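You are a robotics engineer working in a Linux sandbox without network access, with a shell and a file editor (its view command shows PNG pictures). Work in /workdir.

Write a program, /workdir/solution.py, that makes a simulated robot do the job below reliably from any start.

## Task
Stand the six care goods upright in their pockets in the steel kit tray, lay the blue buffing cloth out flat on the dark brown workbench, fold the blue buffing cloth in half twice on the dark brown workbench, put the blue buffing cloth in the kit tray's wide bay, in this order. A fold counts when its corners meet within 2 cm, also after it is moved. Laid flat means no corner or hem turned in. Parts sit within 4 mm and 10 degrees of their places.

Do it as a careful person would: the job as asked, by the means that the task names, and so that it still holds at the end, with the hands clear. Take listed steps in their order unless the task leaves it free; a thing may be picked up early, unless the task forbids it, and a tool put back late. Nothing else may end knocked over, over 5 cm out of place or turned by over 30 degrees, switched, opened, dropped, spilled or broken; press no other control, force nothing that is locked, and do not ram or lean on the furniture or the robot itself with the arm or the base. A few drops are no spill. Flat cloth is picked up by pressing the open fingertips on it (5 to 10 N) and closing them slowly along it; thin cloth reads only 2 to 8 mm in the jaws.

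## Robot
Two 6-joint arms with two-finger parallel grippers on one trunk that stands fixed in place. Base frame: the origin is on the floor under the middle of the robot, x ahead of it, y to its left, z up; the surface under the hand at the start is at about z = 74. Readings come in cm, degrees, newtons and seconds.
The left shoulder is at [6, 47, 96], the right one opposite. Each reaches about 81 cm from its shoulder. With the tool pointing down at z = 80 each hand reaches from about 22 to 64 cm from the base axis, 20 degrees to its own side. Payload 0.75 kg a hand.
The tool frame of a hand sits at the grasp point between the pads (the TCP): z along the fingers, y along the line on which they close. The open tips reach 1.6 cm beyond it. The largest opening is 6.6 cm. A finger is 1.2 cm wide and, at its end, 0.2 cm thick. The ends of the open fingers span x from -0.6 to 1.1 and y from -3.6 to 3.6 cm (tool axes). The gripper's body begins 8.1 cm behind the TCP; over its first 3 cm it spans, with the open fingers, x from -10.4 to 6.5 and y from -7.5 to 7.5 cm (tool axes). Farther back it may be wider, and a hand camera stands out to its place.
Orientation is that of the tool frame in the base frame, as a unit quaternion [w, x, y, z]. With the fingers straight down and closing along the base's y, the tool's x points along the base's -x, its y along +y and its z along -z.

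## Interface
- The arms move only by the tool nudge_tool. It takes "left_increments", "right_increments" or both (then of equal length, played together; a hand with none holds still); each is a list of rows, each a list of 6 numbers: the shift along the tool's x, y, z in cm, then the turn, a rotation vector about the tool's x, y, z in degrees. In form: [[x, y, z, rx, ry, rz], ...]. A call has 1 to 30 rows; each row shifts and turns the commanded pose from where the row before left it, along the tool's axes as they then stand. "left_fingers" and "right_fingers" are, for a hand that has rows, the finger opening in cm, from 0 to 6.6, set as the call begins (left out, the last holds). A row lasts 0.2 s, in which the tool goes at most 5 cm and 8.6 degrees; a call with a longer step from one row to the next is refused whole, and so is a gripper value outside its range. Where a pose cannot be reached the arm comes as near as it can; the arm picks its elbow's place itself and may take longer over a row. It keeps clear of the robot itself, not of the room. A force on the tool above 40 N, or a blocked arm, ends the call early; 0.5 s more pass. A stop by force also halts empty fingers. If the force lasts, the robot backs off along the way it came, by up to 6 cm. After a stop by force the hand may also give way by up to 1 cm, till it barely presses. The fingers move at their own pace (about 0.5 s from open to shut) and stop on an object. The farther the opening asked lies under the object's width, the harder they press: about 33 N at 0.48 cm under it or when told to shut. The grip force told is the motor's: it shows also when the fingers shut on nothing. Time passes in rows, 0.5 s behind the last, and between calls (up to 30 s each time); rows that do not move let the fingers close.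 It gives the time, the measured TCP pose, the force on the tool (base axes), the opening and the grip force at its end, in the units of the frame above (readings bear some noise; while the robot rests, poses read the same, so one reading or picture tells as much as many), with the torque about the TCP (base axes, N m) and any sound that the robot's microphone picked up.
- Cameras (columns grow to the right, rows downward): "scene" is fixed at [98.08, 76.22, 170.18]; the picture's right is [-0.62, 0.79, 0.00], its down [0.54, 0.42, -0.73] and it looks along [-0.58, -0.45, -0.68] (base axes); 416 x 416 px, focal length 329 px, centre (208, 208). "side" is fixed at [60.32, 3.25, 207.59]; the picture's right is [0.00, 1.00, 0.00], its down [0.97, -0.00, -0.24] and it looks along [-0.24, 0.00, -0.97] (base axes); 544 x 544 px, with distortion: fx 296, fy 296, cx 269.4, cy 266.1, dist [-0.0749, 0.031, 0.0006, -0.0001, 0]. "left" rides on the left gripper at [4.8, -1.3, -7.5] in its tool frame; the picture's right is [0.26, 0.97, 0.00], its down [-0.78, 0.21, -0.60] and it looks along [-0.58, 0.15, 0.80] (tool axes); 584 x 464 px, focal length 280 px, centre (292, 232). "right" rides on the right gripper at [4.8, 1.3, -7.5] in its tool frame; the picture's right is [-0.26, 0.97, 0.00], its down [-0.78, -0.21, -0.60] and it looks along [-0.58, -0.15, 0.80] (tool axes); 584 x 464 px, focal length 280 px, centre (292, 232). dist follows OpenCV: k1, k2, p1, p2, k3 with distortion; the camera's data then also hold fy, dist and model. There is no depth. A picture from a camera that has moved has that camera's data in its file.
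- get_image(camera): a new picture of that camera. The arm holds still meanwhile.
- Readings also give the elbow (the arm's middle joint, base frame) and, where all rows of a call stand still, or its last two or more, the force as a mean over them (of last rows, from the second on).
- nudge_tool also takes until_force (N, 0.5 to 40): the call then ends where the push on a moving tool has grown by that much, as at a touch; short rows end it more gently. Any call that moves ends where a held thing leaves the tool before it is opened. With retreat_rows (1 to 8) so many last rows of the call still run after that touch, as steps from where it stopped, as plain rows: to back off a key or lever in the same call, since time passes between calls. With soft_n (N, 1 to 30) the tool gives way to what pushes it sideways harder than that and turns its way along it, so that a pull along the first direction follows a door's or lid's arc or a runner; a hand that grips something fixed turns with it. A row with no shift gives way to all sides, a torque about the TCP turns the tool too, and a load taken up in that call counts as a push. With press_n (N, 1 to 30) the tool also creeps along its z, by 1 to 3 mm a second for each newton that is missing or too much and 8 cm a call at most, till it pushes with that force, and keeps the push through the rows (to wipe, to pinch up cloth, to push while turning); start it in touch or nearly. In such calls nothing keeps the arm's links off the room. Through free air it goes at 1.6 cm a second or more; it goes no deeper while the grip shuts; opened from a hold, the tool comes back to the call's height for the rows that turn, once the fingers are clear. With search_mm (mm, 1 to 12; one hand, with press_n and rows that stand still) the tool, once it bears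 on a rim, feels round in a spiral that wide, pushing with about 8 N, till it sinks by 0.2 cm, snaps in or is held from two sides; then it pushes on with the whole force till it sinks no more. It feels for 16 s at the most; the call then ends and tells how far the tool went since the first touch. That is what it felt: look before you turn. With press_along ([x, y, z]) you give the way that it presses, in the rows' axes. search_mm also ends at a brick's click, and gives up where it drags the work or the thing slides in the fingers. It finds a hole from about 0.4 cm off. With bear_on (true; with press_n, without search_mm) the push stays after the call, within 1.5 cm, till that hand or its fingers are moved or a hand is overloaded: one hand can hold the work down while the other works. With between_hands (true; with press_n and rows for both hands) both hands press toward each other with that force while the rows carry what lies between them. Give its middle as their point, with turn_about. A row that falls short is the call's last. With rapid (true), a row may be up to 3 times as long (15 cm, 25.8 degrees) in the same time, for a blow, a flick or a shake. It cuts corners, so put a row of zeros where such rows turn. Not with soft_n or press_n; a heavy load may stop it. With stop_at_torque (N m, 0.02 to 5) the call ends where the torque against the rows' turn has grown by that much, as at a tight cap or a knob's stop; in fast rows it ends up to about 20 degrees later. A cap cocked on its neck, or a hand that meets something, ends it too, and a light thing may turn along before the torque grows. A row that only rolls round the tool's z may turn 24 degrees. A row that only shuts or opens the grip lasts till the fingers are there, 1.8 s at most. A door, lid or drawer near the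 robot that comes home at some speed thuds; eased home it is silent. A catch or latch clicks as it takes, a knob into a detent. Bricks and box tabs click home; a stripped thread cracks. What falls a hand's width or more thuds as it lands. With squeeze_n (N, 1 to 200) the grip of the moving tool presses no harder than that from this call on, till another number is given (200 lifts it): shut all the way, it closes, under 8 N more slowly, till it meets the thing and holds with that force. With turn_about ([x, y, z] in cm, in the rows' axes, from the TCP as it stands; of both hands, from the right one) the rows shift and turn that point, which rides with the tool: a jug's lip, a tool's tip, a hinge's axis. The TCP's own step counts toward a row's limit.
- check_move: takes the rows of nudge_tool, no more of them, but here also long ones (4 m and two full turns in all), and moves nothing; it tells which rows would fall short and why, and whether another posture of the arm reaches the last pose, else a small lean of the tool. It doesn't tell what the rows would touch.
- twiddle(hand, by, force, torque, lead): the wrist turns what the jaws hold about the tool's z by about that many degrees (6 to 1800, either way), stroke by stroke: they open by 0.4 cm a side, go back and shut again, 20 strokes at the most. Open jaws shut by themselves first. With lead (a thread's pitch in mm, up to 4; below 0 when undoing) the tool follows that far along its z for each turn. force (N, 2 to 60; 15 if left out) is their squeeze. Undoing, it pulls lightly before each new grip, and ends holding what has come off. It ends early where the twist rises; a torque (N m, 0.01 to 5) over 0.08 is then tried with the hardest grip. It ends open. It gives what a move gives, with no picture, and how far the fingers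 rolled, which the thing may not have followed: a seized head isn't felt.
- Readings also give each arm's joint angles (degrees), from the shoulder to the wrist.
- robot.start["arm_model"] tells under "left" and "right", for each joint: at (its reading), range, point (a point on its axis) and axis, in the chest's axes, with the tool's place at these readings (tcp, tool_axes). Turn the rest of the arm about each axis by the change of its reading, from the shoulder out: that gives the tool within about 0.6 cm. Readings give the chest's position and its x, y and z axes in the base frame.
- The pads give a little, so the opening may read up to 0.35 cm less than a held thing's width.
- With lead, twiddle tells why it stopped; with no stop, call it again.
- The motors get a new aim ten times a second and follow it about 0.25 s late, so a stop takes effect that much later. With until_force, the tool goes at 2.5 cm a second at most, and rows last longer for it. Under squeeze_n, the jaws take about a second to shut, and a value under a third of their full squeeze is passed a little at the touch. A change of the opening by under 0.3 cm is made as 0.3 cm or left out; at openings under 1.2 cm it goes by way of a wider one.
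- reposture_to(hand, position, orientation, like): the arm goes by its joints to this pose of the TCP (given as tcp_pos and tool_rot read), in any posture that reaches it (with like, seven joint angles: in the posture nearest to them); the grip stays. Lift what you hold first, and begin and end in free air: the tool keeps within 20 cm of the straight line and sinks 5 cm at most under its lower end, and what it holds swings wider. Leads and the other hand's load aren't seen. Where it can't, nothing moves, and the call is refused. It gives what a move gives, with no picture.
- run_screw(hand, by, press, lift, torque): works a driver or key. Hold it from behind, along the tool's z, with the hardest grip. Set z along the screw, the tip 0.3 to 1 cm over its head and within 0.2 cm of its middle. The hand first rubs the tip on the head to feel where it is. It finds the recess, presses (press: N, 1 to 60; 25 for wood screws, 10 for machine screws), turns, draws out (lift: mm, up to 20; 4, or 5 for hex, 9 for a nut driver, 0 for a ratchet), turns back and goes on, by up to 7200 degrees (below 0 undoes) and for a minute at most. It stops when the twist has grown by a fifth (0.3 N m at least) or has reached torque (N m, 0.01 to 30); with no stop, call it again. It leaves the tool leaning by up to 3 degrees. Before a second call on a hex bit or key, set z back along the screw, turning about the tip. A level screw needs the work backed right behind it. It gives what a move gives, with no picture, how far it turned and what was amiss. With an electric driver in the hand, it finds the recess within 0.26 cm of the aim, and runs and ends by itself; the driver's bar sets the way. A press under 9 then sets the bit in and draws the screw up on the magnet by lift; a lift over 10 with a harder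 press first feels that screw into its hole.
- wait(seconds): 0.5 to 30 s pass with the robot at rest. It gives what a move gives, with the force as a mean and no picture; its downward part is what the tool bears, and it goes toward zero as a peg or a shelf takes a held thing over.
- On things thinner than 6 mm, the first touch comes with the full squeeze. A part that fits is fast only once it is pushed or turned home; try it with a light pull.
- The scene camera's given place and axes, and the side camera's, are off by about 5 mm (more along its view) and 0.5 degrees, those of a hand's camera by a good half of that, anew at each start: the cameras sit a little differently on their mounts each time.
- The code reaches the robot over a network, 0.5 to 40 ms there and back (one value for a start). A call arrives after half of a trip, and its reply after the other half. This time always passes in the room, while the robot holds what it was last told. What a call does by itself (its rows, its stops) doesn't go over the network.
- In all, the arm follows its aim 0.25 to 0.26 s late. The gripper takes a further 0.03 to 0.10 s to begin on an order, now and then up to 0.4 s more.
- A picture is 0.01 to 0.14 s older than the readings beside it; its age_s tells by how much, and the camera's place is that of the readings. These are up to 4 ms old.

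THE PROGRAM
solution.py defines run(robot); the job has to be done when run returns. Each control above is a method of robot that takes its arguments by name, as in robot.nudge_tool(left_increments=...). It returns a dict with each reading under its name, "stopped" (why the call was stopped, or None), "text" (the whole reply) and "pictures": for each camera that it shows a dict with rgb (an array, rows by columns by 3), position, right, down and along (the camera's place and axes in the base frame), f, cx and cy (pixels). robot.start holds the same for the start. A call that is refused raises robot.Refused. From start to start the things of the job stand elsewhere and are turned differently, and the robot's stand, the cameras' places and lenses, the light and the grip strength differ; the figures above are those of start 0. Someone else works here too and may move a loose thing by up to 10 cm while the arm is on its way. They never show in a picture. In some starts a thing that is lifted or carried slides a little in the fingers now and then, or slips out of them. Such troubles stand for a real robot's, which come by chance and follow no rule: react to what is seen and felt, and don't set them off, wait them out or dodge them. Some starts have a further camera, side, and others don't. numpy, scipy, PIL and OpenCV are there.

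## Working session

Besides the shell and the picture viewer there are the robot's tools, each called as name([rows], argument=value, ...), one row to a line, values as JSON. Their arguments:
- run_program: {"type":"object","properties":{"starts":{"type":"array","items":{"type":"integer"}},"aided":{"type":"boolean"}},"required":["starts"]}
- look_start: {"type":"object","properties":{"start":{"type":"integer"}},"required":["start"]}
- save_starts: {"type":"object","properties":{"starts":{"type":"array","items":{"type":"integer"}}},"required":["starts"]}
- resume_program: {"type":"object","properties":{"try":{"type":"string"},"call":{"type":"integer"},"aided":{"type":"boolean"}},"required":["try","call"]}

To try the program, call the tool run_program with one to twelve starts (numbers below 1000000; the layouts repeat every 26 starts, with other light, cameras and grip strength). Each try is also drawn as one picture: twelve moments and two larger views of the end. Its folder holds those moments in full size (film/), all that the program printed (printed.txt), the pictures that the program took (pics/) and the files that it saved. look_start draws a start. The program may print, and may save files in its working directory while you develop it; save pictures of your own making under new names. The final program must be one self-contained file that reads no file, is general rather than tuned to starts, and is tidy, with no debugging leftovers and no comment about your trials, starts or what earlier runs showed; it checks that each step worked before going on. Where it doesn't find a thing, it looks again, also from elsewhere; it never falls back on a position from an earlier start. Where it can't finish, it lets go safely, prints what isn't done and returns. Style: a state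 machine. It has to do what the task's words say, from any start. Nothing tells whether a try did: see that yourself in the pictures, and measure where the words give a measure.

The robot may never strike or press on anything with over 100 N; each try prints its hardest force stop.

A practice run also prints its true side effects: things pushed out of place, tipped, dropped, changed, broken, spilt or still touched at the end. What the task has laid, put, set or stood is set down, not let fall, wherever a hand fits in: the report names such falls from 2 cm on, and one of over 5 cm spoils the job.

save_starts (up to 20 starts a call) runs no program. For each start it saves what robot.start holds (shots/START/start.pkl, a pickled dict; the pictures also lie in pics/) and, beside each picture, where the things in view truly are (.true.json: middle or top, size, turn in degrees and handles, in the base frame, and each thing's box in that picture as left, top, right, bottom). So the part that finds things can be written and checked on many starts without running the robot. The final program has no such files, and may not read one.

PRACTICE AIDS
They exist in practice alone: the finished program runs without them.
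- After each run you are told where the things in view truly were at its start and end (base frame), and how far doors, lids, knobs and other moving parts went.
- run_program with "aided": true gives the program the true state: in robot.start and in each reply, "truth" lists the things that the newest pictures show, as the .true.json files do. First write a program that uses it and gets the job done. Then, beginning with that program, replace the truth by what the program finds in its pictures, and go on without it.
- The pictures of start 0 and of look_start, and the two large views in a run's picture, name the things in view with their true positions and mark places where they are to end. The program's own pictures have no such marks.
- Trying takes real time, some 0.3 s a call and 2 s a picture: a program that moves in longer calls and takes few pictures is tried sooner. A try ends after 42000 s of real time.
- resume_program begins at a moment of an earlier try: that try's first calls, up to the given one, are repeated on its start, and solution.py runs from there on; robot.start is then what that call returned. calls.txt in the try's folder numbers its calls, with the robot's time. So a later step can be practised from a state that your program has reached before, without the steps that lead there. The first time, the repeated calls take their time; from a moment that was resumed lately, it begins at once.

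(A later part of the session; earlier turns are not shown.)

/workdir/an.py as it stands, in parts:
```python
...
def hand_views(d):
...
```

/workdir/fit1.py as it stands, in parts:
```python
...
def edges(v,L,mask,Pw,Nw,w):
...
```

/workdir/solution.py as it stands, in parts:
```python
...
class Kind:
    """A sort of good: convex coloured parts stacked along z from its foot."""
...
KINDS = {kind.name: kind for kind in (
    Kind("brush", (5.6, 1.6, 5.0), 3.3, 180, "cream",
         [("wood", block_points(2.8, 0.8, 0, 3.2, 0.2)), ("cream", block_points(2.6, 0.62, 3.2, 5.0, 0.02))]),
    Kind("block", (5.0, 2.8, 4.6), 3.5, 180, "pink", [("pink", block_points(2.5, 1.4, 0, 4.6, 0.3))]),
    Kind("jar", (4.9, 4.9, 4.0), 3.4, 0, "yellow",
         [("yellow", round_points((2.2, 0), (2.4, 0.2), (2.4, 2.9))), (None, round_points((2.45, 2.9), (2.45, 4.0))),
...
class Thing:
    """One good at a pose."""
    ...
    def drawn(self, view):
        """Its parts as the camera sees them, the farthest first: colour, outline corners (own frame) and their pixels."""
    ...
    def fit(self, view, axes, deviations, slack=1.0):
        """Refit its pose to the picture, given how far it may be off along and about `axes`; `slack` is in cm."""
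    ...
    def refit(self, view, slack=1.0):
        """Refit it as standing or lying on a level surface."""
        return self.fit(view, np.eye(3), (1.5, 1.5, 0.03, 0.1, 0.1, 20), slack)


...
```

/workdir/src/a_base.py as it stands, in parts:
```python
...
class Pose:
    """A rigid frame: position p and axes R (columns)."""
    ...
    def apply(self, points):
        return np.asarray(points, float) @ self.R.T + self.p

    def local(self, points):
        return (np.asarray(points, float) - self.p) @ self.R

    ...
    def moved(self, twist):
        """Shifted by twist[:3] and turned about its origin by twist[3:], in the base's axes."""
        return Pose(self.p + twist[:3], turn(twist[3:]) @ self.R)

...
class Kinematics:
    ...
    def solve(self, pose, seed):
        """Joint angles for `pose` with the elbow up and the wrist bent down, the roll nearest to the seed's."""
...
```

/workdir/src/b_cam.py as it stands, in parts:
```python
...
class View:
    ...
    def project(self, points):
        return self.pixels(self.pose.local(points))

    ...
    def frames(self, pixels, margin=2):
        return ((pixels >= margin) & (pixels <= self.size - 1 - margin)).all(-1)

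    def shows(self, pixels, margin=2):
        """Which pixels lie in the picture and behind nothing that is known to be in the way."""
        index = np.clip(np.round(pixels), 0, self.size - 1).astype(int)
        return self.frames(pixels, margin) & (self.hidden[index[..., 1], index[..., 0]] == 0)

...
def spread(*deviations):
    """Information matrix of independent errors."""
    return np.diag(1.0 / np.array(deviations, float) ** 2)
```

View /workdir/v/a.jpg

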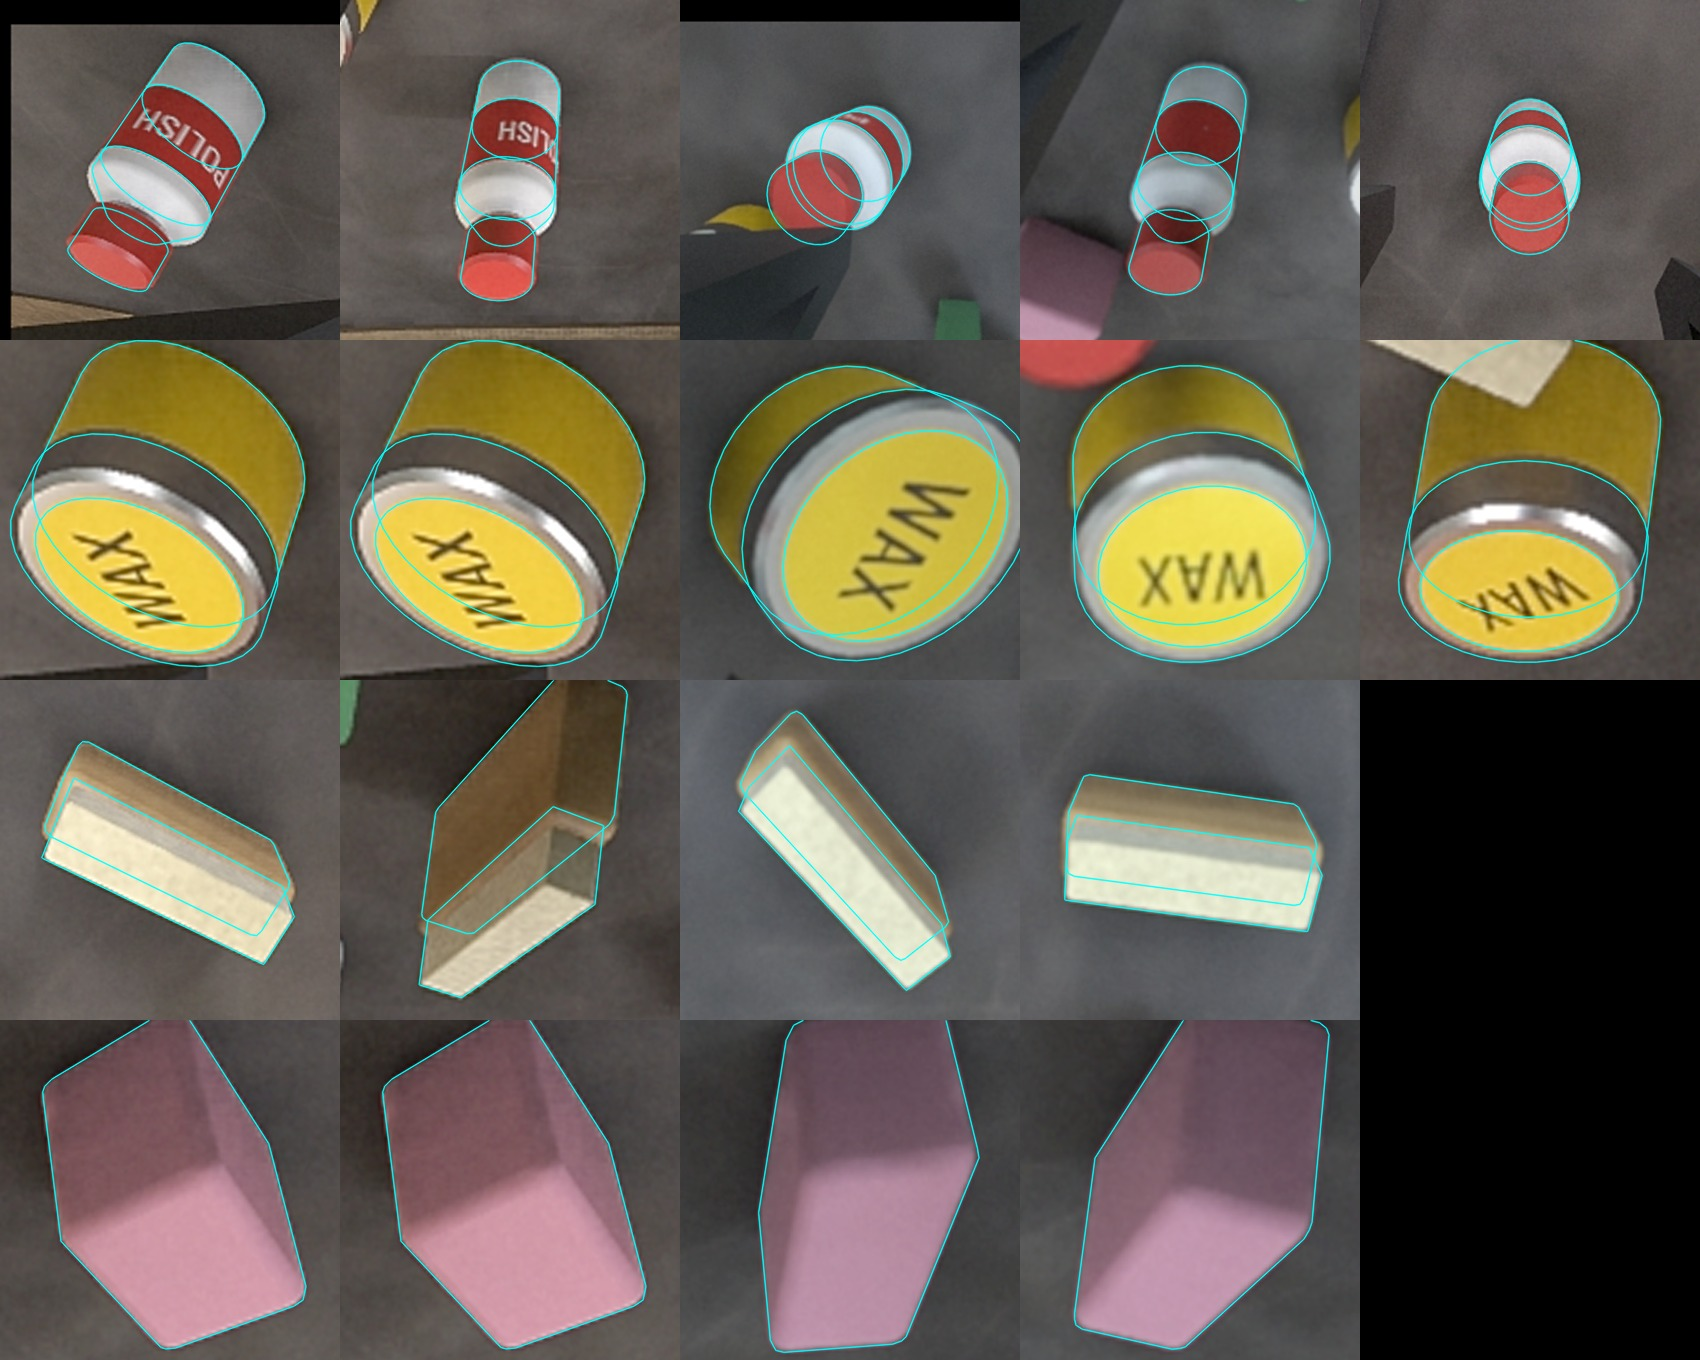

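```bash
cd /workdir && cat > fit4.py <<'E'
from an import *
obs={k:[] for k in KINDS}
for d in sys.argv[1:]:
    L,V=hand_views(d)
    for name,p,R,sc in L['things']:
        if sc<0.6: continue
        for v in V[15:]:
            t=Thing(KINDS[name],Pose(p,R)); px=v.project(t.points)
            if v.frames(px).mean()>0.9 and v.shows(px).mean()>0.6 and v.pose.local(t.middle)[2]<24:
                t.refit(v); t.refit(v,0.4)
                if t.score>0.8: obs[name].append((v,t.pose))
B,Rp=block_points,round_points
M={'brush':([3.3,0.2,2.6,0.62],lambda g:[("wood",B(2.8,0.8,0,g[0],g[1])),("cream",B(g[2],g[3],g[0],5.0,0.02))]),
'block':([0.3],lambda g:[("pink",B(2.5,1.4,0,4.6,g[0]))]),
'bar':([0.12],lambda g:[("green",B(1.1,1.1,0,6.2,g[0]))]),
'jar':([0.2,2.4,2.0,4.01],lambda g:[("yellow",Rp((g[1]-g[0],0),(g[1]-0.3*g[0],0.3*g[0]),(g[1],g[0]),(g[1],2.9))),(None,Rp((2.45,2.9),(2.45,4.0))),("yellow",Rp((g[2],g[3])))]),
'bottle':([0.2,2.4,5.3,5.9,1.05,7.3,1.61],lambda g:[("white",Rp((1.6-g[0],0),(1.6-0.3*g[0],0.3*g[0]),(1.6,g[0]),(1.6,g[1]))),("red",Rp((g[6],g[1]),(g[6],g[2]))),("white",Rp((1.6,g[2]),(1.6,g[3]),(0.8,7.0))),("red",Rp((g[4],g[5]),(g[4],8.7),(g[4]-0.1,8.8)))])}
for name,(g,mk) in M.items():
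    g=np.array(g); K0=KINDS[name]; O=obs[name][::max(1,len(obs[name])//14)]
    def kind(g): return Kind(name,K0.size,K0.grip,K0.symmetry,K0.key,mk(g))
    for it in range(4):
        H=np.eye(len(g))*30;b=np.zeros(len(g));res=[];dz=[]
        for i,(v,pose) in enumerate(O):
            t=Thing(kind(g),pose).fit(v,np.eye(3),(1,1,0.15,0.4,0.4,5),0.2); O[i]=(v,t.pose); dz.append(t.pose.p[2]-74)
            pts,e,n=t.edges(v,4); at=v.project(t.pose.apply(pts)); r=((at-e)*n).sum(1)
            # which part's outline each point lies on; move along the normal for each parameter
            def sd(tt): return np.array([[cv2.pointPolygonTest(px.astype(np.float32),tuple(p),True) for p in at] for _,_,px in tt.drawn(v)])
            s0=sd(t); own=np.abs(s0+np.array([1e3*(c is None) for c,_,_ in t.drawn(v)])[:,None]).argmin(0); ix=np.arange(len(at))
            J=[(sd(Thing(kind(g+0.02*e_),t.pose))-s0)[own,ix]/0.02 for e_ in np.eye(len(g))]
            Jp=[((v.project(t.pose.moved(0.01*e_).apply(pts))-at)*n).sum(1)/0.01 for e_ in np.eye(6)]
            J=np.column_stack(Jp+J)/0.7; m=r/0.7; W=J.T/(1+m*m); A=W@J; A[:6,:6]+=spread(1,1,0.15,0.4,0.4,5); rr=W@m; Ai=np.linalg.inv(A[:6,:6])
            H+=A[6:,6:]-A[6:,:6]@Ai@A[:6,6:]; b+=rr[6:]-A[6:,:6]@Ai@rr[:6]; res+=list(abs(r))
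        g=g-np.linalg.solve(H,b)
    print(name,len(O),g.round(3).tolist(),'res',np.percentile(res,[50,90]),'dz',np.percentile(dz,[10,50,90]))
E
python3 fit4.py 009_start3 009_start7 009_start18
```

```text
brush 6 [3.547, 0.263, 2.533, 0.631] res [0.21 0.58] dz [-0.18 -0.12 -0.07]
block 11 [0.38] res [0.13 0.42] dz [0.07 0.13 0.35]
bar 15 [0.202] res [0.11 0.31] dz [-0.02  0.08  0.19]
jar 13 [0.064, 2.427, 2.001, 3.958] res [0.09 0.24] dz [-0.02  0.05  0.31]
bottle 22 [0.362, 2.692, 5.603, 6.177, 1.059, 7.323, 1.591] res [0.21 0.58] dz [0.1  0.18 0.27]
```

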